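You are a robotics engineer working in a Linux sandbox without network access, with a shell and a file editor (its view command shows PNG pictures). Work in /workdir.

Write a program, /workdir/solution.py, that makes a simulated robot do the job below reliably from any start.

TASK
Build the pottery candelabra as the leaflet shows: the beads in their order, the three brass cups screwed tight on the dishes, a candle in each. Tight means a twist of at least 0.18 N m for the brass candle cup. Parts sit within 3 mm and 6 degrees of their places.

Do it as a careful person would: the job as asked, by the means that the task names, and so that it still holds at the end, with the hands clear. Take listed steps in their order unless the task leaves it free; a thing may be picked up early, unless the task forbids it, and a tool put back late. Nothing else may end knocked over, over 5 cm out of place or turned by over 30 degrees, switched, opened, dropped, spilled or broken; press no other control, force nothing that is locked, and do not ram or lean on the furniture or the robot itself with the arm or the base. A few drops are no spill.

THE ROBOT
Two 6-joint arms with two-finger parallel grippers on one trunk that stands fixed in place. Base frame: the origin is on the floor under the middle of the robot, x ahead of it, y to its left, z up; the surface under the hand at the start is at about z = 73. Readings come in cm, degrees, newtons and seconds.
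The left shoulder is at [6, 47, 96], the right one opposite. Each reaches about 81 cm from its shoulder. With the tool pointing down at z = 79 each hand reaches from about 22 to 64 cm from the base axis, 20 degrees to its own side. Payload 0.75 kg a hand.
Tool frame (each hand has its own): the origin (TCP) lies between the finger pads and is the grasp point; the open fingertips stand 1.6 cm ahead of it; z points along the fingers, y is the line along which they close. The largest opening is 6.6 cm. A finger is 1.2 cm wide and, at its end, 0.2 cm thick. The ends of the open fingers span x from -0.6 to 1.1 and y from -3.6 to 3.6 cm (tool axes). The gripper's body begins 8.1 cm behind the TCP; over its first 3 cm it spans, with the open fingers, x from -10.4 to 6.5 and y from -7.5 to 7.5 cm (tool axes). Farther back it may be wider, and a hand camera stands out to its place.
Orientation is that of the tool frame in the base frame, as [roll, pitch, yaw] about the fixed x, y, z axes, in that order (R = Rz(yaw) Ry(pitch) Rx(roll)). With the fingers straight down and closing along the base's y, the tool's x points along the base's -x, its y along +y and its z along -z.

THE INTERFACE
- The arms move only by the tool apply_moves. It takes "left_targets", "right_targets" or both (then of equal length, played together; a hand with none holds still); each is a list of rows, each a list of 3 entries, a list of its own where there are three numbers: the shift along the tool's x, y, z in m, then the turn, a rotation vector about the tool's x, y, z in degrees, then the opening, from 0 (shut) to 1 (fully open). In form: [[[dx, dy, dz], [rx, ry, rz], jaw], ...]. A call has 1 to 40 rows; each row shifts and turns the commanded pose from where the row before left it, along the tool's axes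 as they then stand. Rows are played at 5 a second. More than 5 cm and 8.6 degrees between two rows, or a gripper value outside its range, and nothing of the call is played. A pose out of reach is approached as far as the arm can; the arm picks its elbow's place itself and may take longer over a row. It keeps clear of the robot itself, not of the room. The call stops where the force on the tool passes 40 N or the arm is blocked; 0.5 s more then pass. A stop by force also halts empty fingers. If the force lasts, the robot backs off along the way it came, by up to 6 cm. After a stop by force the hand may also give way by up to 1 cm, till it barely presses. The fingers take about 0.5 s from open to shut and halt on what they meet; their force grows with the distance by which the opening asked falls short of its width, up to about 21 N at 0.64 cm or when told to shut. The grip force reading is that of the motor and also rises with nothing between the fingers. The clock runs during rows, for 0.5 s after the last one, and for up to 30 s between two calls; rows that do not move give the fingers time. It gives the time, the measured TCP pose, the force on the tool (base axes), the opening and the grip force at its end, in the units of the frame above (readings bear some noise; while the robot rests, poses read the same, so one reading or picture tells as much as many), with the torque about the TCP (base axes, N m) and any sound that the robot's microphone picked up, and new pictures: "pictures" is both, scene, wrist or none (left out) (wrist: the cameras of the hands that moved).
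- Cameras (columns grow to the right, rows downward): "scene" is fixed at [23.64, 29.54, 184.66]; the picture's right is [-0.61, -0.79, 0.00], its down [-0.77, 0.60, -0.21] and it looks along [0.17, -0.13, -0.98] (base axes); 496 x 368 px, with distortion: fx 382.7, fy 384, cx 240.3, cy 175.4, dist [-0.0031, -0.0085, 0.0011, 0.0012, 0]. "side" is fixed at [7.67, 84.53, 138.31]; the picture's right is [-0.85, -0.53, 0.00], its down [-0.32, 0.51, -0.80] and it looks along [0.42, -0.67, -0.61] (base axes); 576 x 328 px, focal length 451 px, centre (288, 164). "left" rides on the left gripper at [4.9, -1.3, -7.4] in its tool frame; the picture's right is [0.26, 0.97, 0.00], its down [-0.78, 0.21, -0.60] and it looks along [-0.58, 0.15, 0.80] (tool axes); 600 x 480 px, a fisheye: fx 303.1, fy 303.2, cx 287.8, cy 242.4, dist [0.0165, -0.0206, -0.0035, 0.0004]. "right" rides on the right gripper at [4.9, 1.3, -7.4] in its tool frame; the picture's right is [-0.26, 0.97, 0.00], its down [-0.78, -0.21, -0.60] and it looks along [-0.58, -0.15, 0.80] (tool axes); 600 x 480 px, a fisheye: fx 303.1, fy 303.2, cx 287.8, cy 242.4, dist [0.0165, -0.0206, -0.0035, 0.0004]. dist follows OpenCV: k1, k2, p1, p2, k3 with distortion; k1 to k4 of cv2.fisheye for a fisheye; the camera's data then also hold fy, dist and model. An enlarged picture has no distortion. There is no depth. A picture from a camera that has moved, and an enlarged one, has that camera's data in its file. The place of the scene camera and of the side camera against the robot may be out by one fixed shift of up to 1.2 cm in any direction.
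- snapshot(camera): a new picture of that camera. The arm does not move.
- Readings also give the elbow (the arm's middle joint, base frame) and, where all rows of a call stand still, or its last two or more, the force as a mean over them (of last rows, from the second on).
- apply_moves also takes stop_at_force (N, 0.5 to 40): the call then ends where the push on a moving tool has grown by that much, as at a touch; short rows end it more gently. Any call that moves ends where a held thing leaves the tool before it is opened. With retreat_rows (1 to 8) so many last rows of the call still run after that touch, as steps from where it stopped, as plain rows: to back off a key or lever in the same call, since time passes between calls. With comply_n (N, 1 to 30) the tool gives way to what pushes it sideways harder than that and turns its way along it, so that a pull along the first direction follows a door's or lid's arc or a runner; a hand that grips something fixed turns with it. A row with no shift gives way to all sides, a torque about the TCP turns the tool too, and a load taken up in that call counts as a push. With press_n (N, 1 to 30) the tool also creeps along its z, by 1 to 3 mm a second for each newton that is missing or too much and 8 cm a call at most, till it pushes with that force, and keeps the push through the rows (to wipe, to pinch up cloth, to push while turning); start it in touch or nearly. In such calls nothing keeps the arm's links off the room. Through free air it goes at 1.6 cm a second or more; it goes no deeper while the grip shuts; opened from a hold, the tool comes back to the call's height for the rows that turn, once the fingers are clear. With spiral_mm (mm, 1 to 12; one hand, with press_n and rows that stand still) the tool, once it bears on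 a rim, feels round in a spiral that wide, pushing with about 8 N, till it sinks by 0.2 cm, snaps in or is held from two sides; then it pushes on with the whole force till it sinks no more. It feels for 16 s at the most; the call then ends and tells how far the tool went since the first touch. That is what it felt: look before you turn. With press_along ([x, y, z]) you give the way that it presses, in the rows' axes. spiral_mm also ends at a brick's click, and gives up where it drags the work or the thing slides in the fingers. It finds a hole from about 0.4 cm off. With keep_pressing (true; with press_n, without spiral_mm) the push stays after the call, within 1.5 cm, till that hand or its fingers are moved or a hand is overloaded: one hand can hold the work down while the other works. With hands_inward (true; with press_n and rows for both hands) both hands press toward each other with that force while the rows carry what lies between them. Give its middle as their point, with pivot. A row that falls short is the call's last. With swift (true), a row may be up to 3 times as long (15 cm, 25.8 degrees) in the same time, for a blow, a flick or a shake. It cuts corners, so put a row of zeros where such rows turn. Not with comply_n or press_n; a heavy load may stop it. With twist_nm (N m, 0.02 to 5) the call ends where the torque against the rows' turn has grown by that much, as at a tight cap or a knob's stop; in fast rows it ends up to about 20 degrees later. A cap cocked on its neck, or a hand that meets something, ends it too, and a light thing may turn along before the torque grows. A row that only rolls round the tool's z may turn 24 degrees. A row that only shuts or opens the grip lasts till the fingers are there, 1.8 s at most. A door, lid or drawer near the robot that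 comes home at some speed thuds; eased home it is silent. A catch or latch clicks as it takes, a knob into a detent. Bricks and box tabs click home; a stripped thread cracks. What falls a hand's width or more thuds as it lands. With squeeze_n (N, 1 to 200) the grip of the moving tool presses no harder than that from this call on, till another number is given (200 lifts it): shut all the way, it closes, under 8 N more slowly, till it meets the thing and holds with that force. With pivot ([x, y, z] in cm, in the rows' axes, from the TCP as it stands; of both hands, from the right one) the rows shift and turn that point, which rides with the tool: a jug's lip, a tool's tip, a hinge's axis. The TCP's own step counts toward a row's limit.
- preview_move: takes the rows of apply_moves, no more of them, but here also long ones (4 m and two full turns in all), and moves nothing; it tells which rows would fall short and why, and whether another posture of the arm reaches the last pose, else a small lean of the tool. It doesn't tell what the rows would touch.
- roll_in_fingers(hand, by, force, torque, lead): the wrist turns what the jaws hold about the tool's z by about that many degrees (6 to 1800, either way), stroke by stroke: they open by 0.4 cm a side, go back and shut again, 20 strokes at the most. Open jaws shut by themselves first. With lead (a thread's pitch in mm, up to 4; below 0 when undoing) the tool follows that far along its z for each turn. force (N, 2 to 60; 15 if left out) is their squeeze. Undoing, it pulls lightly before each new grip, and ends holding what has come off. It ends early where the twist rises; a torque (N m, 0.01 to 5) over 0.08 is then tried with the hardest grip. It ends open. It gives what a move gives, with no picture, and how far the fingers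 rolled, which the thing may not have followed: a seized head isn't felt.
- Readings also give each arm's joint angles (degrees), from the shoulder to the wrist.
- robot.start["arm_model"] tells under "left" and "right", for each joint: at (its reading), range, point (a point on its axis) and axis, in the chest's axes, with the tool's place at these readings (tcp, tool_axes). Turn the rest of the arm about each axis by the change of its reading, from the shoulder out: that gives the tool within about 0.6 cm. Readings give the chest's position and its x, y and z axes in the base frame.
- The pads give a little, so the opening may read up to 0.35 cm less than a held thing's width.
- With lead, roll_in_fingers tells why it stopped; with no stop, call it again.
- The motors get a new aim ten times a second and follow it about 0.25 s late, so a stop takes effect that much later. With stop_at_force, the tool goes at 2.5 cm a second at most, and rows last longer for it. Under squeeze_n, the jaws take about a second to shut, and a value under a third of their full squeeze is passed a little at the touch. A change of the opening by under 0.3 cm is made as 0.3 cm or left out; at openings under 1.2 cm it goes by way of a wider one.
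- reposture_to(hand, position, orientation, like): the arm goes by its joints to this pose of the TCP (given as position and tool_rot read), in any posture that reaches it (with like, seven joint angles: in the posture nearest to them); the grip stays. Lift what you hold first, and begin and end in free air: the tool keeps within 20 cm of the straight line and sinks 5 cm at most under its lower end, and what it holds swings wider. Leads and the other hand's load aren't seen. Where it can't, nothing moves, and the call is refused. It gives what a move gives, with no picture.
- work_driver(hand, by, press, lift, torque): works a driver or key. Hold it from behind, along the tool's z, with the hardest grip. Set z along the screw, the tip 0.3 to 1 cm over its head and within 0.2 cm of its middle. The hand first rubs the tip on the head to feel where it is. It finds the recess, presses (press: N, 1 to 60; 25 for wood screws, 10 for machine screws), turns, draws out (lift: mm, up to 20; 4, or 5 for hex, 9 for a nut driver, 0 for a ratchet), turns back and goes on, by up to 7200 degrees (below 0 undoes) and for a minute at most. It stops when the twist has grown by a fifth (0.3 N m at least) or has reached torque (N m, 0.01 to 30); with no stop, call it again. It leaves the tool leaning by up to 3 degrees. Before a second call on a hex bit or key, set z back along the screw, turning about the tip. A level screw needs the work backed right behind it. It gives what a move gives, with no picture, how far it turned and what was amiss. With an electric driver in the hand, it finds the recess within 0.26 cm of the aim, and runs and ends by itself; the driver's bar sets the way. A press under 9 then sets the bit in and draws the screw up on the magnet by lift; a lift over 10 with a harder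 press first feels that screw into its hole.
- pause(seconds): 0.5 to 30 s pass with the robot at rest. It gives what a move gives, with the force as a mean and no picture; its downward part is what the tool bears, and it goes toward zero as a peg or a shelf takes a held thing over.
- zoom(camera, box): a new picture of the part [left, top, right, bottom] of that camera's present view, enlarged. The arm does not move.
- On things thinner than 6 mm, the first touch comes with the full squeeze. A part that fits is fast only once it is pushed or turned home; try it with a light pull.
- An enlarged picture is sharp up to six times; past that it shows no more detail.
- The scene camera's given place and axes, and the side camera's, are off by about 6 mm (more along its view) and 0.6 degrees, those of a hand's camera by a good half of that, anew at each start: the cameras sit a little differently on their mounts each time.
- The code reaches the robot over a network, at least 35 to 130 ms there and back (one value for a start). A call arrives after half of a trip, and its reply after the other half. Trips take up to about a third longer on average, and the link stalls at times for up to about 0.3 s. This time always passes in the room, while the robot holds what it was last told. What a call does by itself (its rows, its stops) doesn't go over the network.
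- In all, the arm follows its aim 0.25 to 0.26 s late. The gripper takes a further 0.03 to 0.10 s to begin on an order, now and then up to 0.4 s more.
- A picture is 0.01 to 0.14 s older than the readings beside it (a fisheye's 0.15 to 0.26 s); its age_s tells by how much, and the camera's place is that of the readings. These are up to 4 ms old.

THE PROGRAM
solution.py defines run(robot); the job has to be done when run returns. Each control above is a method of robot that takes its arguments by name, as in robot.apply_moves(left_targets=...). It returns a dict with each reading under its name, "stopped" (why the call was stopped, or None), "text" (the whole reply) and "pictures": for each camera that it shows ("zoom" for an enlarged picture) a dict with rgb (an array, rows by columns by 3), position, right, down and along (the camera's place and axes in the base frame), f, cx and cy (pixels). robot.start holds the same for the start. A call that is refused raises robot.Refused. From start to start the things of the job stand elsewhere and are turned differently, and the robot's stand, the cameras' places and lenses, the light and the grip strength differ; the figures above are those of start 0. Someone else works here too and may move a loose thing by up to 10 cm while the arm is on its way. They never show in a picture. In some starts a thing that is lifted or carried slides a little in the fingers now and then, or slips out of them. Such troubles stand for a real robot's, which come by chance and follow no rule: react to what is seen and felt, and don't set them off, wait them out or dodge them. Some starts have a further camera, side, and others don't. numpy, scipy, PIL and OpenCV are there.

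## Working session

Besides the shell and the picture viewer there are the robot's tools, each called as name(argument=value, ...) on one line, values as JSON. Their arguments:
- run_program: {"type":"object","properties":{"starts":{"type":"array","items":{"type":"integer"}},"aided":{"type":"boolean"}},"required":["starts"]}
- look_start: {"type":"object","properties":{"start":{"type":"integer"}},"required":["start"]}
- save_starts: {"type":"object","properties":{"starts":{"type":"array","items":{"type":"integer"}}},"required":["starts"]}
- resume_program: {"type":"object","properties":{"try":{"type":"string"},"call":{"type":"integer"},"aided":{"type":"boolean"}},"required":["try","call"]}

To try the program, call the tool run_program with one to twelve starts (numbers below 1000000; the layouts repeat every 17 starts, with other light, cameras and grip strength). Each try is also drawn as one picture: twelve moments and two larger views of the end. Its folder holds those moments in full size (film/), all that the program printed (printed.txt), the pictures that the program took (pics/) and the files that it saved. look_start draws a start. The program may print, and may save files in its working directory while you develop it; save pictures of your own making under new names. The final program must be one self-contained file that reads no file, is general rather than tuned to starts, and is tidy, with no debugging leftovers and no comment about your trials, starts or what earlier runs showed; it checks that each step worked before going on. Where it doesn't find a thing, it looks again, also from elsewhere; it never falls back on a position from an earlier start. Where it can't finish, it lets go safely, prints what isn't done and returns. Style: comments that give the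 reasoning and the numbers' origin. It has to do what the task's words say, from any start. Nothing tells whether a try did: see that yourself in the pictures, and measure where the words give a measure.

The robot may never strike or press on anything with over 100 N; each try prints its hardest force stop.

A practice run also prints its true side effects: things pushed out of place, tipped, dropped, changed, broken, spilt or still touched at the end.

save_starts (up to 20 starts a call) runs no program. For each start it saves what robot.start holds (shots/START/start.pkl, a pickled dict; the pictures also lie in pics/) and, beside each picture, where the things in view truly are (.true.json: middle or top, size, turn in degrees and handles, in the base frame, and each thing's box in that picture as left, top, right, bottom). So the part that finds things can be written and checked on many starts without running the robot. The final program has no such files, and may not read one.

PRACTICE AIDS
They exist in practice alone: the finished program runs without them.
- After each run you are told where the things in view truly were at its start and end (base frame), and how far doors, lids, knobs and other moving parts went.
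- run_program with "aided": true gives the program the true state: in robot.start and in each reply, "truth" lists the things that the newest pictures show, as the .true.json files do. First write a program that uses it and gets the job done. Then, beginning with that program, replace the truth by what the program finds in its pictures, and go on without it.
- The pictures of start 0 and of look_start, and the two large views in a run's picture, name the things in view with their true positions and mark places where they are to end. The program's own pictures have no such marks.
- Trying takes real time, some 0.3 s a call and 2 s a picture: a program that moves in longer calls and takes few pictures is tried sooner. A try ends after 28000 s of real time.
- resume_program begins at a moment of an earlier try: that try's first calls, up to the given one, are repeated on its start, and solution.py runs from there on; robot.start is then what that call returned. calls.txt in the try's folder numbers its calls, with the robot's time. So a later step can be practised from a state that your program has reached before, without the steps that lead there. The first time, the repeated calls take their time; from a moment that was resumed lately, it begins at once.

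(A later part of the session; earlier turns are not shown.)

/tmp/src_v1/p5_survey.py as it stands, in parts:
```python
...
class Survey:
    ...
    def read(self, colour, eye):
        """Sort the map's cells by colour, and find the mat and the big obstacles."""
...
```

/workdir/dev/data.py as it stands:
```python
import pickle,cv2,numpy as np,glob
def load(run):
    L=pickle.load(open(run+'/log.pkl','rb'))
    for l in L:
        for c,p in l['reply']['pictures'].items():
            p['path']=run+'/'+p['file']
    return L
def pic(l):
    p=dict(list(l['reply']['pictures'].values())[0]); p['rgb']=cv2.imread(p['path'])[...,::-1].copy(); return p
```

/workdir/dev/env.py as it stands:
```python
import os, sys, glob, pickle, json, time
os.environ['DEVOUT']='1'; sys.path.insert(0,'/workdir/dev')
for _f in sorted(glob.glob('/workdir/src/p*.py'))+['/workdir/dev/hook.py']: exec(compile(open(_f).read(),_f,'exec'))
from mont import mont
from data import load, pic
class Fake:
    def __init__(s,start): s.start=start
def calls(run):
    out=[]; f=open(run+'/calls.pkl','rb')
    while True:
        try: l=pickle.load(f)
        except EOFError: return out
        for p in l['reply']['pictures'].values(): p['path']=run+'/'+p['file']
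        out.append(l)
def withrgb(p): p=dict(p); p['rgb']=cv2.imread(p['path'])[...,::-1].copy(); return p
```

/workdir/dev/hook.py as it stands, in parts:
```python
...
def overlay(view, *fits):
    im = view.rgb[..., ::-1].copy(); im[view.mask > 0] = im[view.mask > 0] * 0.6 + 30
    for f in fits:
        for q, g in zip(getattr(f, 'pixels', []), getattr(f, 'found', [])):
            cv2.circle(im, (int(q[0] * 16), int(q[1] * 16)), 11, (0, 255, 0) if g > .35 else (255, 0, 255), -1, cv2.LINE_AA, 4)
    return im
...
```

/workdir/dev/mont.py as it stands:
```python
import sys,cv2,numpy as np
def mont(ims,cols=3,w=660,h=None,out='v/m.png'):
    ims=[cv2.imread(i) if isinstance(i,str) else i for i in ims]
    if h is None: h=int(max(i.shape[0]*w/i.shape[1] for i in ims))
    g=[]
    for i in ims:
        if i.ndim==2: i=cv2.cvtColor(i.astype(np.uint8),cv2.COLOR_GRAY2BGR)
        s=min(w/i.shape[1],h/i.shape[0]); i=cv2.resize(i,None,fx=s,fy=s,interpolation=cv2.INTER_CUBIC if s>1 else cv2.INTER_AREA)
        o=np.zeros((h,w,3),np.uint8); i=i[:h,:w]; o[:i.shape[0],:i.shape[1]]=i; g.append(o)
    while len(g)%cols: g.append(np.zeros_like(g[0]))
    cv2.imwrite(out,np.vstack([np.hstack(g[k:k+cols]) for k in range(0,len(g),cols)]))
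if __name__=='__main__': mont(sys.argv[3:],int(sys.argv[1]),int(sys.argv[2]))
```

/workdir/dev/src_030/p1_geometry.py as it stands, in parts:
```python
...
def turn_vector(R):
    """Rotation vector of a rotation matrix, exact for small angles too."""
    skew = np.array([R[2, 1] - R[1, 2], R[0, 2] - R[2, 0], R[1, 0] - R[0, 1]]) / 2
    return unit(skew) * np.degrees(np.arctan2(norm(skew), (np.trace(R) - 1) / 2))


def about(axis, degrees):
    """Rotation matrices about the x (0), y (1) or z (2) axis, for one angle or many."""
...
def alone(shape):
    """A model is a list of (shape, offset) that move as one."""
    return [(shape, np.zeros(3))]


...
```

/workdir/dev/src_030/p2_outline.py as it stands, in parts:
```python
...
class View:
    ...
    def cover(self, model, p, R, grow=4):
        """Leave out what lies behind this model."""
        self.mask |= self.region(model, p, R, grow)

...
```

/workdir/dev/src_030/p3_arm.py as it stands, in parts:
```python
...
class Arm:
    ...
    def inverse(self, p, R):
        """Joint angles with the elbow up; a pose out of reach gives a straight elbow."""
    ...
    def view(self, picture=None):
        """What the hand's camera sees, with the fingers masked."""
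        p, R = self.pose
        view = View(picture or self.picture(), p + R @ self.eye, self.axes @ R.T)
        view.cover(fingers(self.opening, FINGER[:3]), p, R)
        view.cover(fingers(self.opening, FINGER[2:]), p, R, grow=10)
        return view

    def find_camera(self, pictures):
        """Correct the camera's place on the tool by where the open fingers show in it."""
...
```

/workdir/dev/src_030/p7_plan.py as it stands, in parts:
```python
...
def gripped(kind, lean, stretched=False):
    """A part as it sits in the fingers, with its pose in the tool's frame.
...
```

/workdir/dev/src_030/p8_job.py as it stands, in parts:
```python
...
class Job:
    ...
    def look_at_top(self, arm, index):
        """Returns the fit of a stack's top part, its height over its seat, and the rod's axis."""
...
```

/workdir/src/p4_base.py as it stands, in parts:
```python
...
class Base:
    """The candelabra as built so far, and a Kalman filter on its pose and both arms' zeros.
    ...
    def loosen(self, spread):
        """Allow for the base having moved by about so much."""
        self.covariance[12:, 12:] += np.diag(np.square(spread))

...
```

```bash
cd /workdir; cat src/p6_room.py src/p7_plan.py
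```

```text
# ------------------------------------------------------------------------------ keeping clear

# Balls (x, y, z, radius) that fill a finger, with y counted from half the opening, and the rest
# of the hand: its rail, the camera in use, the second camera on the far side, and the wrist.
FINGER_BALLS = np.array([(x, y, z, r) for *xs, y, z, r in (
    (0.05, 0.55, 0.15, 1.4, 0.27), (-0.2, 0.65, 0.38, 0.6, 0.38), (-0.45, 0.75, 0.66, -0.5, 0.55),
    (-0.7, 0.8, 1.0, -1.7, 0.75), (-0.9, 0.9, 1.3, -3.0, 1.0), (-1.6, 1.6, 1.65, -4.6, 1.3),
    (-1.7, 1.7, 1.85, -6.2, 1.4)) for x in xs])
HAND_BALLS = np.array([(x, y, -8.7, 1.8) for x in (-1.6, 1.6) for y in (-6.2, -3.1, 0, 3.1, 6.2)]
                      + [(5.2, y, -8.6, 1.8) for y in (-1.3, 1.3)]
                      + [(-5.5, 0, -10.8, 2.2), (-9.8, 0, -11.7, 3.4)]
                      + [(0, 0, z, 3.4) for z in (-13, -16.5, -20)])
# The robot won't let a hand into its own stand: behind this x and below this z, as they read.
STAND_X, STAND_Z = 18.4, 84.6
NO_WAY = 1000.0                      # the cost of what can't be done


def outside(sideways, upward):
    """Signed distance from a body, given those from its side and from its end."""
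    return (np.hypot(np.maximum(sideways, 0), np.maximum(upward, 0))
            + np.minimum(np.maximum(sideways, upward), 0))


def off_plate(points):
    """Level distance from the plate's outline, for points in the base's frame."""
    return outside(np.abs(points[..., 0]) - 12.3, np.abs(points[..., 1]) - PLATE_HALF_WIDTH + 2) - 2


class Room:
    """Everything that stands on the table, for working out how close a hand comes to it."""

    def __init__(self, survey, things, base):
        self.things, self.base = things, base
        self.shift = np.zeros(3)     # where the arms find things, less where the survey saw them

        def distances(region):
            away, within = (cv2.distanceTransform(part.astype(np.uint8), cv2.DIST_L2, 5)
                            for part in (region == 0, region > 0))
            return np.clip(away - within, -500, 500) / MAP_SCALE
        self.regions = survey.regions
        self.maps = np.dstack([distances(region) for region in self.regions])

    def slide(self, offset):
        """Move all that the survey saw, once a hand has seen how far off it is."""
        self.shift = self.shift + offset * [1, 1, 0]
        for thing in self.things:
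            thing.p = thing.p + offset * [1, 1, 0]

    def level_gaps(self, points):
        """Level distances from the mat, the cloth and the leaflet; below 0 inside."""
        cells = np.clip(np.round(cell(points - self.shift)).astype(int), 0, np.array(MAP_SIZE) - 1)
        return np.moveaxis(self.maps[cells[..., 0], cells[..., 1]], -1, 0)

    def floor(self, points):
        return np.where(self.level_gaps(points)[0] < 0, MAT, TABLE)

    def gaps(self, points, radii, without=()):
        """The gaps between balls and each obstacle, along a new last axis."""
        mat, cloth, leaflet = self.level_gaps(points)
        height, base = points[..., 2] - TABLE, self.base
        gaps = [np.minimum(height, outside(mat, height - (MAT - TABLE))),
                outside(cloth, height - np.clip(4 - cloth, 4, 10)) + 1,   # a soft heap, 10 cm high
                leaflet + 0.2 * np.maximum(height - 2, 0)]                # it leans back
        # A loose candle falls over at a touch, so it gets a centimetre more, which is also how
        # far the fingers come in as they close.
        bodies = [(t.p, t.R[:, 2], t.shape, 1.0 * (t.kind == 'candle'))
                  for t in self.things if t not in without]
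        if base not in without:
            local = (points - base.p) @ base.R
            gaps.append(outside(off_plate(local), local[..., 2]))
            bodies += [(base.p + base.R @ offset, base.R[:, 2], shape, 0.0)
                       for shape, offset in base.model()[1:]]
        low, high = points.reshape(-1, 3).min(0) - 12, points.reshape(-1, 3).max(0) + 12
        for centre, axis, shape, margin in bodies:
            if (low < centre).all() and (centre < high).all():
                relative = points - centre
                along = relative @ axis
                beside = np.sqrt(np.maximum((relative ** 2).sum(-1) - along ** 2, 0))
                gaps.append(outside(beside - shape.radius, np.abs(along) - shape.half) - margin)
        return np.stack(gaps, -1) - np.asarray(radii)[..., None]

    @staticmethod
    def arm_balls(arm, q, opening, held=None):
        """The middles and radii of balls that fill the fingers, the hand and the forearm."""
        _, joints, p, R = arm.links(q)
        finger = FINGER_BALLS + [0, opening / 2, 0, 0]
        balls = [finger, finger * [1, -1, 1, 1], HAND_BALLS]
        if held:
            reach = max(held.shape.half - 0.6 * held.shape.radius, 0)
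            balls.append([np.r_[held.p + k * reach * held.R[:, 2], 1.15 * held.shape.radius]
                          for k in (-1, 0, 1)])
        balls = np.vstack(balls)
        forearm = [joints[..., 4, :] * (1 - k) + joints[..., 2, :] * k for k in (0.15, 0.3, 0.5)]
        points = np.concatenate([p[..., None, :] + balls[:, :3] @ np.swapaxes(R, -1, -2),
                                 np.stack(forearm, -2)], -2)
        return points, np.r_[balls[:, 3], [3.3] * 3]

    def stand_gap(self, arm, q, held=None):
        points, radii = self.arm_balls(arm, q - arm.zero, FULL_OPENING, held)
        return (outside(points[..., 0] - STAND_X, points[..., 2] - STAND_Z) - radii).min(-1)

    def arm_gaps(self, arm, q, opening, without=(), held=None):
        """The least gap between the arm and each obstacle, for each set of joint angles."""
        gaps = self.gaps(*self.arm_balls(arm, q, opening, held), without)
        gaps[..., :2 * len(FINGER_BALLS), 0] += 0.6        # the fingertips may brush the floor
        return np.concatenate([gaps.min(-2), self.stand_gap(arm, q, held)[..., None]], -1)

    def cost(self, arm, p, R, opening, stations, without=()):
        """How awkward it is to work at each of these poses.

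        The hand also has to pass `stations`: (cm back along the tool, cm up) from the pose.
        """
        back, up = np.array(stations, float).T[..., None]
        points = p[..., None, :] - back * R[..., None, :, 2] + up * UP
        axes = np.broadcast_to(R[..., None, :, :], points.shape + (3,))
        spare = arm.spare(points, axes).min(-1)
        able = (spare > 0) & (R[..., 2, 2] < -0.2)
        cost = np.full(spare.shape, NO_WAY)
        if able.any():
            q = arm.inverse(points[able], axes[able])
            gaps = self.arm_gaps(arm, q, opening, without).min(1)
            cost[able] = (np.square(np.maximum(1.5 - gaps, 0)).sum(-1)
                          + 40 * np.maximum(0.2 - gaps, 0).sum(-1)
                          + 0.7 * np.square(np.maximum(2 - spare[able], 0))
                          + np.square(q[:, 0, 3] / 90) + np.square(q[:, 0, 5] / 150)
                          + NO_WAY * (gaps.min(-1) < -0.3))
        return cost

    def route(self, arm, p, R):
        """A joint path to a pose: up, across at the lowest height that is clear, and down."""
        def raised(point, axes, height):
            point = np.r_[point[:2], max(height, point[2])]
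            while norm(point - HAND * axes[:, 2] - arm.shoulder) > LONGEST + 0.5:
                point = point + 0.3 * unit((arm.shoulder - point) * [1, 1, 0])
            return point, axes
        for height in np.arange(min(arm.pose[0][2], p[2]), 108, 2):
            first, last = raised(*arm.pose, height), raised(p, R, height)
            over = np.linspace(arm.inverse(*first), arm.inverse(*last), 40)
            opening = max(arm.opening, arm.jaw * FULL_OPENING)
            if self.arm_gaps(arm, over, opening, held=arm.held).min() > 2.2:
                break
        return np.vstack([arm.line(arm.pose, first), over, arm.line(last, (p, R))])


# ------------------------------------------------------------------------------------- planning

# Where a part is gripped: the tool's x and z at which its middle sits, and how far up its own
# axis the grip is moved.  Flat parts sit near the fingertips, which then stay off the floor; a
# cup sits on the tool's axis, round which it is turned; a candle's foot stays free for the cup.
GRIPS = {'diamond': (0.3, 0.9, 0), 'ball': (0.3, 0.9, 0), 'barrel': (0.3, 0.9, 0),
         'disc': (0.3, 1.2, 0), 'dish': (0.3, 1.1, 0.25), 'cup': (0.05, 1.1, 0),
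         'candle': (0.3, 1.1, 1.8)}
BEADS = ('diamond', 'ball', 'barrel', 'disc')          # these may go on either way up
LEANS = np.r_[0:50:5, 50:66:2, 70, 75:180:15]    # angles between the fingers and a part's axis
# The tilts at which a part can be let go on the table, each with its cost: a squat part rocks
# upright from 20 degrees (a cup tips at 40), a long one may also be laid on its side, and a dish
# that is stood on its rim falls onto its foot.
SET_DOWN = ({kind: ((0, 0), (20, 6)) for kind in SHAPES}
            | {'cup': ((0, 0), (20, 6), (90, 20)), 'dish': ((0, 0), (20, 6), (70, 20))}
            | {kind: ((0, 0), (90, 20)) for kind in ('barrel', 'candle')})
LOOK = (5, 3)                        # a hand looks at its work from so far back and so far up
HOVER = 3.0                          # a part is first held this high over its rod
UPRIGHT_REACH = 53.5                 # from a shoulder, fingers down; 56.7 with nothing to spare


def gripped(kind, lean, stretched=False):
    """A part as it sits in the fingers, with its pose in the tool's frame.

    A stretched grip, nearer the fingers' ends and a candle's top, reaches 0.5 cm farther.
    """
    x, z, up = GRIPS[kind] + stretched * np.array([0, 0.25, 0.45 * (kind == 'candle')])
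    R = leaning(0, lean).T
    return Thing(kind, np.array([x, 0, z]) - up * R[:, 2], R, 1.0)


def open_for(kind, room):
    """The fingers' opening that leaves this much room on each side of a part."""
    return min(2 * (SHAPES[kind].radius + room), FULL_OPENING)


def resting_height(shape, axis):
    """Height of a part's middle over the floor that it touches."""
    return -(shape.cloud @ frame(axis)[2]).min()


class Plan:
    """A pose at which an arm has a part in its fingers, and how awkward that is."""

    def __init__(self, cost, arm, held, p, R, thing=None):
        self.cost, self.arm, self.held, self.p, self.R, self.thing = cost, arm, held, p, R, thing
        self.tightness = cost        # the share of the cost that comes from this pose alone

    @property
    def possible(self):
        return self.cost < NO_WAY / 2


def cheapest(plans):
    return min(plans, key=lambda plan: plan.cost, default=Plan(NO_WAY, None, None, None, None))


class Planner:
    """Chooses hands, grips and places."""

    def __init__(self, arms):
        self.arms, self.room = arms, None
        self.failures = []           # places at which a grip has come to nothing
        self.variety = 0.0           # grows with trouble, so that a new try is made another way
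        self.random = np.random.default_rng(0)

    def failures_at(self, thing):
        return sum(norm(thing.p - p) < 3 for p in self.failures)

    def distances(self, points):
        """Level distances from each arm's shoulder, along a new first axis."""
        return np.array([norm((points - arm.shoulder)[..., :2]) for arm in self.arms])

    def pose(self, arm, held, point, axis, opening, stations, without=(), extra=None):
        """The best of all tool poses that have a held part at this point, along this axis."""
        # One of them points straight away from the shoulder, for the longest reach.
        x, y, _ = (point - arm.shoulder) * [1, 1, 0] @ frame(axis)
        R = (frame(axis) @ about(2, np.degrees(np.arctan2(y, x)) + np.arange(0, 360, 10))
             @ swing(DOWN @ held.R[:, 2], UP) @ DOWN)
        p = point - R @ held.p
        cost = self.room.cost(arm, p, R, opening, stations, without)
        cost += self.variety * self.random.random(len(cost)) + (extra(p, R) if extra else 0)
        return Plan(cost.min(), arm, held, p[cost.argmin()], R[cost.argmin()])

    def mount(self, arm, held, index):
        """How to put a held part into its place on a rod."""
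        base, lean = self.room.base, angle(held.R[:, 2], -UP)
        seat = base.seat(index, held.kind)
        rise = base.mouth(index, held.kind) + HOVER + held.shape.half - seat
        plan = self.pose(arm, held, base.p + base.R @ [ROD_X[index], 0, seat], base.R[:, 2],
                         open_for(held.kind, 0.6), [(0, 0), (0, rise), LOOK])
        if held.kind == 'cup':       # it has to run true when the last joint turns
            plan.cost += NO_WAY * (lean > 4 or norm(held.p[:2]) > 0.35)
        else:                        # from a leaning hand, the camera sees under the part
            plan.cost += (max(30 - lean, 0) / 20) ** 2
        return plan

    def mounters(self, kind, index):
        """The arms that could mount a part of this kind with a good grip."""
        held = gripped(kind, 0 if kind == 'cup' else 35)
        return [arm for arm in self.arms if self.mount(arm, held, index).possible]

    def onward(self, arm, kind, index):
        """For each lean of the grip, the cost of all that follows it.

        Where a part can't be mounted at once it is set down and taken anew: upright, for which
        the camera under the hand allows a lean of 55, or else lying and turned another way.
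        """
        costs = np.full(len(LEANS), NO_WAY)
        for tilt, cost in SET_DOWN[kind]:
            costs = np.minimum(costs, np.where(np.abs(LEANS - tilt) <= 55, 15 + cost, NO_WAY))
        if index is None:
            return costs
        if arm not in self.mounters(kind, index):          # a leaning hand reaches farther across
            costs += 10 + np.abs(LEANS - 40) / 8
        at_once = [self.mount(arm, gripped(kind, lean), index).cost for lean in LEANS]
        return np.minimum(costs, at_once)

    def grasp(self, things, index, current=None):
        """The best grip on one of these things of one kind, given the rod that it is for.

        With `current`, a plan whose hand is already there, small changes are preferred.
        """
        plans = []
        for arm in self.arms if things else ():
            kind, onward = things[0].kind, self.onward(arm, things[0].kind, index)
            stay = current and arm is current.arm
            extra = (lambda p, R: norm((R - current.R).reshape(-1, 9))) if stay else None
            for thing in things:
                axes = [thing.R[:, 2]] + [-thing.R[:, 2]] * (kind in BEADS)
                more = (30 * max(0.6 - thing.score, 0) + 4 * (current is not None and not stay)
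                        + arm.parked + 8 * self.failures_at(thing))
                # The farthest go first, while the stacks that the arm passes over are low.
                distance = self.distances(thing.p).min()
                more -= 0.8 * max(distance - 62, 0)
                for axis, (lean, later), stretched in product(axes, zip(LEANS, onward),
                                                              range(1 + (distance > 71))):
                    if later < NO_WAY / 2 and abs(angle(axis, UP) - lean) < 75:
                        plan = self.pose(arm, gripped(kind, lean, stretched), thing.p, axis,
                                         open_for(kind, 1.0), [(0, 0), (2.5, 0), LOOK, (0, 4)],
                                         [thing], extra)
                        plan.cost, plan.thing = plan.cost + later + more + 3 * stretched, thing
                        plans.append(plan)
        return cheapest(plans)

    def blocker(self, things, index):
        """The part that is worth moving aside before one of these things is gripped, if any."""
        room, everything = self.room, self.room.things
        costs = {None: min(self.grasp(things, index).cost, NO_WAY / 2) - 8}
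        for other in everything:
            if other not in things and any(norm(other.p - thing.p) < 16 for thing in things):
                room.things = [thing for thing in everything if thing is not other]
                costs[other] = self.grasp(things, index).cost
        room.things = everything
        return min(costs, key=costs.get)

    def set_down(self, arm, index=None, shift=None):
        """Where to put the held part, to take it anew for a rod or to let the base pass."""
        room, held = self.room, arm.held
        spots = np.mgrid[27:66:3, -45:46:3, 0:1].reshape(3, -1).T.astype(float)
        spots[:, 2] = room.floor(spots)
        free = room.gaps(spots + 2 * UP, 0)[:, 1:].min(1)
        if shift is not None:
            free = np.minimum(free, self.swept(spots, shift[None])[0])
        next_arms = self.arms if index is None else self.mounters(held.kind, index) or self.arms
        away = np.array([norm((spots - each.shoulder)[:, :2]) for each in next_arms])
        size = max(held.shape.radius, held.shape.half)
        cost = (np.maximum(np.abs(away.min(0) - 42) - 8, 0) + 0.4 * np.maximum(9 - free, 0) ** 2
                + 0.05 * norm(spots - arm.pose[0]) + 2 * (away.min(0) > 52) + 2 * (spots[:, 0] < 29)
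                + NO_WAY * (free < size + 2)
                + NO_WAY * (np.abs(room.level_gaps(spots)[0]) < size + 1.5)
                + NO_WAY * (norm((spots - arm.shoulder)[:, :2]) > 72))
        plans = []
        for k in np.argsort(cost)[:100]:
            for tilt, more in SET_DOWN[held.kind]:
                for yaw in range(0, 360, 30) if tilt > 45 else (0,):
                    if cheapest(plans).cost > cost[k] + more + 2:
                        axis = (about(2, arm.bearing(spots[k]) + yaw) @ about(1, tilt))[:, 2]
                        point = spots[k] + resting_height(held.shape, axis) * UP
                        plan = self.pose(arm, held, point, axis, open_for(held.kind, 0.8),
                                         [(0, 0), (0, 4), LOOK])
                        if tilt == 90 and plan.possible:   # it must then lie right for a new grip
                            plan.cost += min(self.pose(each, gripped(held.kind, 60), point, axis, 5,
                                                       [(0, 0), LOOK]).cost for each in next_arms)
                        plan.cost += cost[k] + more
                        plans = [cheapest(plans + [plan])]
        return cheapest(plans)

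    def swept(self, points, shifts):
        """For each shift of the base, how near its plate comes to each point on the way."""
        base = self.room.base
        places = base.p + shifts[:, None, None] * np.linspace(0, 1, 12)[:, None]
        return off_plate((points[:, None] - places) @ about(2, base.yaw)).min(-1)

    def drag(self):
        """How to pull the base to where the cups can be screwed on from straight above.

        Returns the shift, the things in its way, and the grip on the middle rod.
        """
        room, base = self.room, self.room.base
        shifts = np.mgrid[-28:1, -24:25, 0:1].reshape(3, -1).T.astype(float)
        shifts = shifts[shifts[:, 0] <= -0.03 * np.abs(shifts[:, 1])]    # never up onto the mat
        rim = np.mgrid[-15:16:2, -5.4:5.5:5.4, 0:1].reshape(3, -1).T @ about(2, base.yaw).T
        rim = base.p + shifts[:, None] + rim
        on_mat = (room.floor(rim) == MAT).mean(1)
        points = np.array([thing.p for thing in room.things]).reshape(-1, 3)
        gaps = self.swept(points, shifts) - [thing.shape.radius for thing in room.things]
        rods = base.rods() + shifts[:, None]
        nearer, farther = np.sort(self.distances(rods), 0)
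        # Half on the mat it would rock on the mat's edge; near the stand a hand has no room.
        cost = (0.2 * norm(shifts) + 3 * (on_mat % 1 > 0) + 40 * on_mat * (1 - on_mat)
                + 5 * (gaps < 1.5).sum(1) + 0.5 * (gaps < 4).sum(1)
                + 0.5 * np.maximum(nearer.max(1) - UPRIGHT_REACH + 2, 0)
                + 0.5 * np.maximum(farther - 64, 0).sum(1)
                + 1.5 * np.maximum(STAND_X + 9 - rods[..., 0], 0).sum(1)
                + NO_WAY * (nearer.max(1) > UPRIGHT_REACH)
                + NO_WAY * (rods[..., 0].min(1) < min(STAND_X + 6, base.rods()[:, 0].min())))
        # To reach a far part the arm lies low over the last 32 cm, where no rod should stand.
        for point, distances in zip(points, self.distances(points).T):
            if distances.min() > 64:
                back = unit((self.arms[distances.argmin()].shoulder - point) * [1, 1, 0])
                lane = point + np.clip((rods - point) @ back, 0, 32)[..., None] * back
                cost += np.maximum(11 - norm((rods - lane)[..., :2]).min(1), 0)
        for k in np.argsort(cost)[:40]:
            in_way = [thing for thing, gap in zip(room.things, gaps[k]) if gap < 1.5]
            plan = cheapest(self.pinch(arm, lean, shifts[k], in_way)
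                            for arm in self.arms for lean in (30, 38, 46))
            if cost[k] < NO_WAY / 2 and plan.cost < 25:
                return shifts[k], in_way, plan
        return shifts[0], [], cheapest([])

    def pinch(self, arm, lean, shift, gone):
        """A grip on the middle rod, low down so that the base doesn't tip when it is pulled."""
        room, held = self.room, gripped('ball', lean)

        def on_the_way(p, R):
            return sum(room.cost(arm, p + share * shift, R, 3.0, [(0, 0), LOOK], gone + [room.base])
                       for share in (0.33, 0.67, 1)) / 2
        return self.pose(arm, held, room.base.p + 2.2 * room.base.R[:, 2], room.base.R[:, 2], 3.0,
                         [(0, 0), LOOK], gone, on_the_way)

    def overview(self, arm, lean, roll):
        """A pose near this lean and roll from which the hand's camera sees the whole base."""
        middle = self.room.base.p + 3 * UP
        more, distance = np.mgrid[0:40:2, 25:38:3].reshape(2, -1)
        R = leaning(arm.bearing(middle), lean + more) @ about(2, roll)
        # The base then shows just clear of the fingers, 13 degrees inward from the tool's z.
        ahead = np.array([4.9, 0, -7.4]) + np.outer(distance, about(1, -13)[:, 2])
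        p = middle - (R @ ahead[..., None])[..., 0]
        cost = self.room.cost(arm, p, R, FULL_OPENING, [(0, 0), (-2, 0)])
        cost += 0.3 * more + 0.5 * distance
        return Plan(cost.min(), arm, None, p[cost.argmin()], R[cost.argmin()])

    def viewpoint(self, point, turn_away):
        """A pose from which a hand's camera sees a point from 16 cm, from a side that varies."""
        plans = []
        for arm, lean in product(self.arms, (30, 50)):
            ahead = Thing('ball', np.array([0.3, 0, 8.0]), leaning(0, lean).T, 1.0)
            wanted = about(2, arm.bearing(point) + (0, 50, -50, 20)[turn_away % 4])[:, 0]
            plans.append(self.pose(arm, ahead, point, UP, FULL_OPENING, [(0, 0), (0, -2)], (),
                                   lambda p, R: -5 * unit(R[:, :, 2] * [1, 1, 0]) @ wanted))
            plans[-1].cost += 3 * arm.parked + 0.3 * lean
        return cheapest(plans)
```

```bash
cd /workdir; cat dev/hook.py; cat > dev/t48.py <<'E'
exec(open('/workdir/dev/env.py').read())
import sys
D='runs/030_start4107/pics/'
start=pickle.load(open('shots/4107/start.pkl','rb'))
rob=Fake(start); job=Job(rob)
def P(name):
    j=json.load(open(D+name+'.json')); j['rgb']=cv2.imread(D+name+'.png')[...,::-1].copy(); return j
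cam0={a.side:(a.eye.copy(),a.axes.copy()) for a in job.arms}
def at(arm,pc,opening):
    eye,axes=cam0[arm.side]
    A=np.array([pc[k] for k in ('right','down','along')])
    U,_,V=np.linalg.svd(A.T@axes); R=U@V
    p=np.array(pc['position'])-R@eye
    arm.read=arm.inverse(p,R); arm.opening=opening
right=job.arms[1]
pc=P('012_right'); at(right,pc,6.6); right.find_camera([pc,start['pictures']['right']])
base=Base(job.arms,np.array([30.1,-3.9,75.2]),about(2,60)); job.base=base
for n in ('053','055','057'):
    pass
print([ (n) for n in range(1)])
pickle.dump((right.eye,right.axes),open('/tmp/cam4107.pkl','wb'))
E
python dev/t48.py; P=runs/030_start4107/pics; python dev/mont.py 4 450 $P/053_right.png $P/055_right.png $P/057_right.png $P/065_right.png $P/067_right.png $P/079_right.png $P/371_right.png $P/383_right.png $P/390_right.png $P/400_right.png $P/413_right.png $P/496_right.png
```

```text
import pickle as _pickle, time as _time, os as _os
np.set_printoptions(precision=2, suppress=True, linewidth=200)
_LOG = []; _N = [0]; _T = [0.0]; _F = []
def debug(*a):
    if not _F: _F.append(open('debug.txt', 'w') if _os.environ.get('DEVOUT') is None else __import__('sys').stdout)
    print('[%d %.0fs]' % (_N[0], _T[0]), *a, file=_F[0], flush=True)
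def overlay(view, *fits):
    im = view.rgb[..., ::-1].copy(); im[view.mask > 0] = im[view.mask > 0] * 0.6 + 30
    for f in fits:
        for q, g in zip(getattr(f, 'pixels', []), getattr(f, 'found', [])):
            cv2.circle(im, (int(q[0] * 16), int(q[1] * 16)), 11, (0, 255, 0) if g > .35 else (255, 0, 255), -1, cv2.LINE_AA, 4)
    return im
def show(tag, view, *fits):
    if _os.environ.get('DEVOUT') is None: cv2.imwrite('ov_%04d_%s.jpg' % (_N[0], tag), overlay(view, *fits), [1, 92])
def show_survey(S, room):
    if _os.environ.get('DEVOUT') is not None: return
    im = S.colour[..., ::-1].astype(np.uint8).copy()
    for m, c in ((S.mat, (255, 255, 0)), (S.cloth, (0, 255, 255)), (S.leaflet, (255, 0, 255))): cv2.drawContours(im, cv2.findContours(m, cv2.RETR_LIST, cv2.CHAIN_APPROX_NONE)[0], -1, c, 1)
    for t in room.things:
        r, c = S.shown_at(t.p - room.shift).astype(int); cv2.putText(im, '%s %.2f' % (t.kind[:4], t.score), (int(c) - 20, int(r) - 12), 0, .4, (255, 255, 255), 1, cv2.LINE_AA); cv2.circle(im, (int(c), int(r)), 2, (0, 255, 0), -1)
    cv2.imwrite('ov_%04d_survey.jpg' % _N[0], im, [1, 92])
class Log:
    def __init__(s, robot): s.r = robot; s.start = robot.start; s.Refused = robot.Refused; s.f = open('calls.pkl', 'wb'); _pickle.dump(dict(call='start', args={}, reply=s.strip(robot.start)), s.f)
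    def strip(s, r):
        d = {a: b for a, b in r.items() if a != 'pictures'}
        d['pictures'] = {c: {a: b for a, b in p.items() if a != 'rgb'} for c, p in r.get('pictures', {}).items()}
        for c, p in r.get('pictures', {}).items():
            fn = 'im_%04d_%s.png' % (_N[0], c); cv2.imwrite(fn, p['rgb'][..., ::-1]); d['pictures'][c]['file'] = fn
        return d
    def __getattr__(s, name):
        f = getattr(s.r, name)
        def g(**k):
            t = _time.time(); r = f(**k); _N[0] += 1; _T[0] = r.get('time_s', _T[0])
            _pickle.dump(dict(call=name, args=k, reply=s.strip(r), wall=_time.time() - t), s.f); s.f.flush()
            return r
        return g
import io as _io, base64 as _b64, zlib as _zlib
class _P(_pickle.Pickler):
    def persistent_id(s, o):
        if isinstance(o, Log): return ('robot', 0)
        if isinstance(o, type) and globals().get(o.__name__) is o: return ('class', o.__name__)
        if isinstance(o, Turned):
            for k, v in SHAPES.items():
                if v is o: return ('shape', k)
        if isinstance(o, (View, Fit)): return ('none', 0)
        if isinstance(o, np.ndarray) and o.nbytes > 1e6: return ('maps', np.packbits(o < 0))
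def _maps(k):
    class S: pass
    S.regions = tuple(np.moveaxis(np.unpackbits(k).reshape(MAP_SIZE + (3,)), -1, 0))
    return Room(S, [], None).maps
def checkpoint(state):
    with open('state_%04d.pkl' % _N[0], 'wb') as f: _P(f).dump(state)
    debug('checkpoint')
def restore(blob, robot):
    class U(_pickle.Unpickler):
        def persistent_load(s, i): return {'robot': lambda k: robot, 'class': lambda k: globals()[k], 'shape': lambda k: SHAPES[k], 'none': lambda k: None, 'maps': _maps}[i[0]](i[1])
    return U(_io.BytesIO(_zlib.decompress(_b64.b64decode(blob)))).load()
[0 0s] camera right [-0.07  0.08 -0.03] [-0.03 -0.02  0.03] [0.99 0.99 0.98 0.97]
[0]
```

View /workdir/v/m.png

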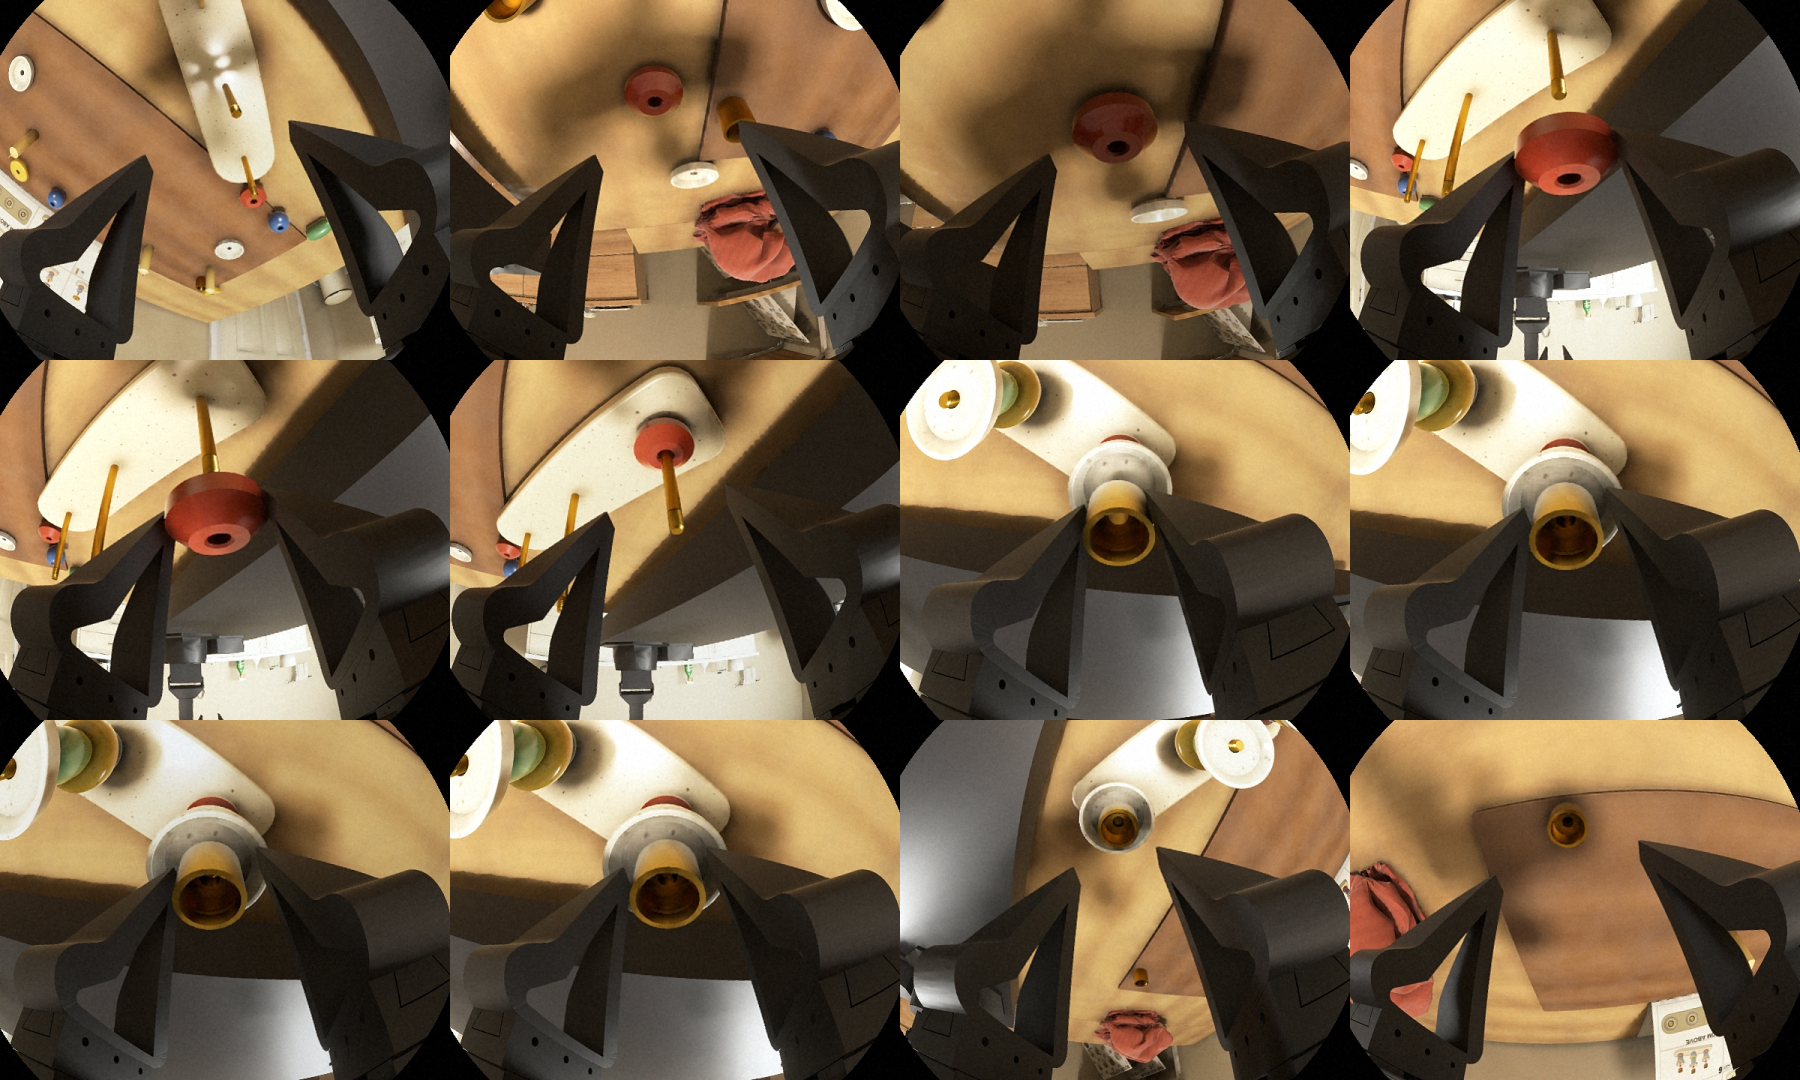

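```bash
cd /workdir; cat >> dev/t48.py <<'E'
ims=[]
def sight(n,stacks,opening=6.6,held=None):
    base.stacks=[list(s) for s in stacks]
    pc=P(n+'_right'); at(right,pc,opening); v=right.view(pc)
    if held:
        h=gripped(*held); p,R=right.pose; v.cover(alone(h.shape),p+R@h.p,R@h.R,grow=20)
    print(n,end=' '); base.sight(right,v); ims.append(overlay(v,base.fit))
def top(n,stacks,index,opening=3.7):
    base.stacks=[list(s) for s in stacks]
    pc=P(n+'_right'); at(right,pc,opening); right.reply={'pictures':{'right':pc}}
    print(n,end=' ')
    v0=right.view(pc)
    fit,h,ax=job.look_at_top(right,index); ims.append(overlay(v0,base.fit,fit))
    base.loosen([0.1, 0.1, 0.02, 0.1, 0.1, 2.0])
sight('053',[[],[],[]]); sight('065',[[],[],[]],4.1,('diamond',45)); sight('067',[[],[],[]],4.1,('diamond',45))
top('079',[['diamond'],[],[]],0,5.4)
O=['diamond','ball','disc','dish'];M=['ball','disc','barrel','dish']
base.loosen([.5,.5,.05,.5,.5,2])
sight('370',[O,M,O],2.6,('cup',0)); sight('371',[O,M,O],2.6,('cup',0)); base.loosen([0.3, 0.3, 0.03, 0.2, 0.2, 1.5])
for n in ('383','390','400','413'): top(n,[O+['cup'],M,O],0)
base.loosen([.5,.5,.05,.5,.5,2])
C=O+['cup']
sight('503',[C,M,C],2.6,('cup',0)); sight('505',[C,M,C],2.6,('cup',0)); base.loosen([0.3, 0.3, 0.03, 0.2, 0.2, 1.5])
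for n in ('517','528'): top(n,[C,M+['cup'],C],1)
print(base.p,turn_vector(base.R),base.R[:,2])
mont(ims[-6:],3,600)
E
python dev/t48.py
```

```text
[0 0s] camera right [-0.07  0.08 -0.03] [-0.03 -0.02  0.03] [0.99 0.99 0.98 0.97]
[0]
053 [0 0s] ends 0.93 0.84
[0 0s] sight right score 0.93 len 107 doubt 3.60 [-0.52  0.57  0.24  1.99 -0.8  -3.52]
065 [0 0s] sight right score 0.91 len 112 doubt 0.92 [ 0.8  -0.35  0.19  0.    0.26 -0.93]
067 [0 0s] sight right score 0.89 len 101 doubt 0.23 [ 0.03  0.03  0.05  0.11  0.11 -0.18]
079 [0 0s] sight right score 0.87 len 74 doubt 0.21 [-0.03  0.03  0.07  0.1   0.07 -0.15]
[0 0s] top diamond 0.79 len 48 [-0.04 -0.11 -0.05] tilt 0.4
370 [0 0s] sight right score 0.71 len 120 doubt 0.56 [-0.06 -0.19 -0.14 -1.14  0.05 -0.15]
371 [0 0s] sight right score 0.71 len 110 doubt 0.22 [-0.   -0.07 -0.05 -0.16  0.05 -0.04]
383 [0 0s] sight right score 0.69 len 96 doubt 0.35 [ 0.02 -0.06 -0.03 -0.08  0.07 -0.02]
[0 0s] top cup 0.83 len 28 [-0.02 -0.12  0.3 ] tilt 1.5
390 [0 0s] sight right score 0.70 len 99 doubt 0.22 [-0.01 -0.03 -0.01  0.01  0.01  0.08]
[0 0s] top cup 0.81 len 25 [-0.03 -0.11  0.18] tilt 1.5
400 [0 0s] sight right score 0.70 len 94 doubt 0.21 [-0.02 -0.02  0.03  0.02 -0.    0.1 ]
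[0 0s] top cup 0.82 len 28 [ 0.   -0.11  0.09] tilt 1.4
413 [0 0s] sight right score 0.65 len 117 doubt 0.23 [ 0.14 -0.03  0.06  0.22 -0.13 -0.81]
[0 0s] top cup 0.84 len 33 [ 0.11 -0.04  0.19] tilt 0.7
503 [0 0s] sight right score 0.70 len 161 doubt 0.54 [-0.14  0.06 -0.06 -0.25 -0.18  0.58]
505 [0 0s] sight right score 0.72 len 148 doubt 0.21 [ 0.01 -0.04 -0.01  0.03  0.   -0.01]
517 [0 0s] sight right score 0.71 len 153 doubt 0.35 [-0.01  0.05  0.   -0.63 -0.87  0.04]
[0 0s] top cup 0.85 len 24 [ 0.06 -0.07  0.37] tilt 1.4
528 [0 0s] sight right score 0.59 len 140 doubt 0.21 [ 0.11 -0.1   0.05 -0.4  -0.63  0.96]
[0 0s] top cup 0.41 len 27 [0.06 0.01 0.17] tilt 0.7
[30.57 -4.37 75.48] [-3.05 -3.41 60.61] [-0.07  0.02  1.  ]
```

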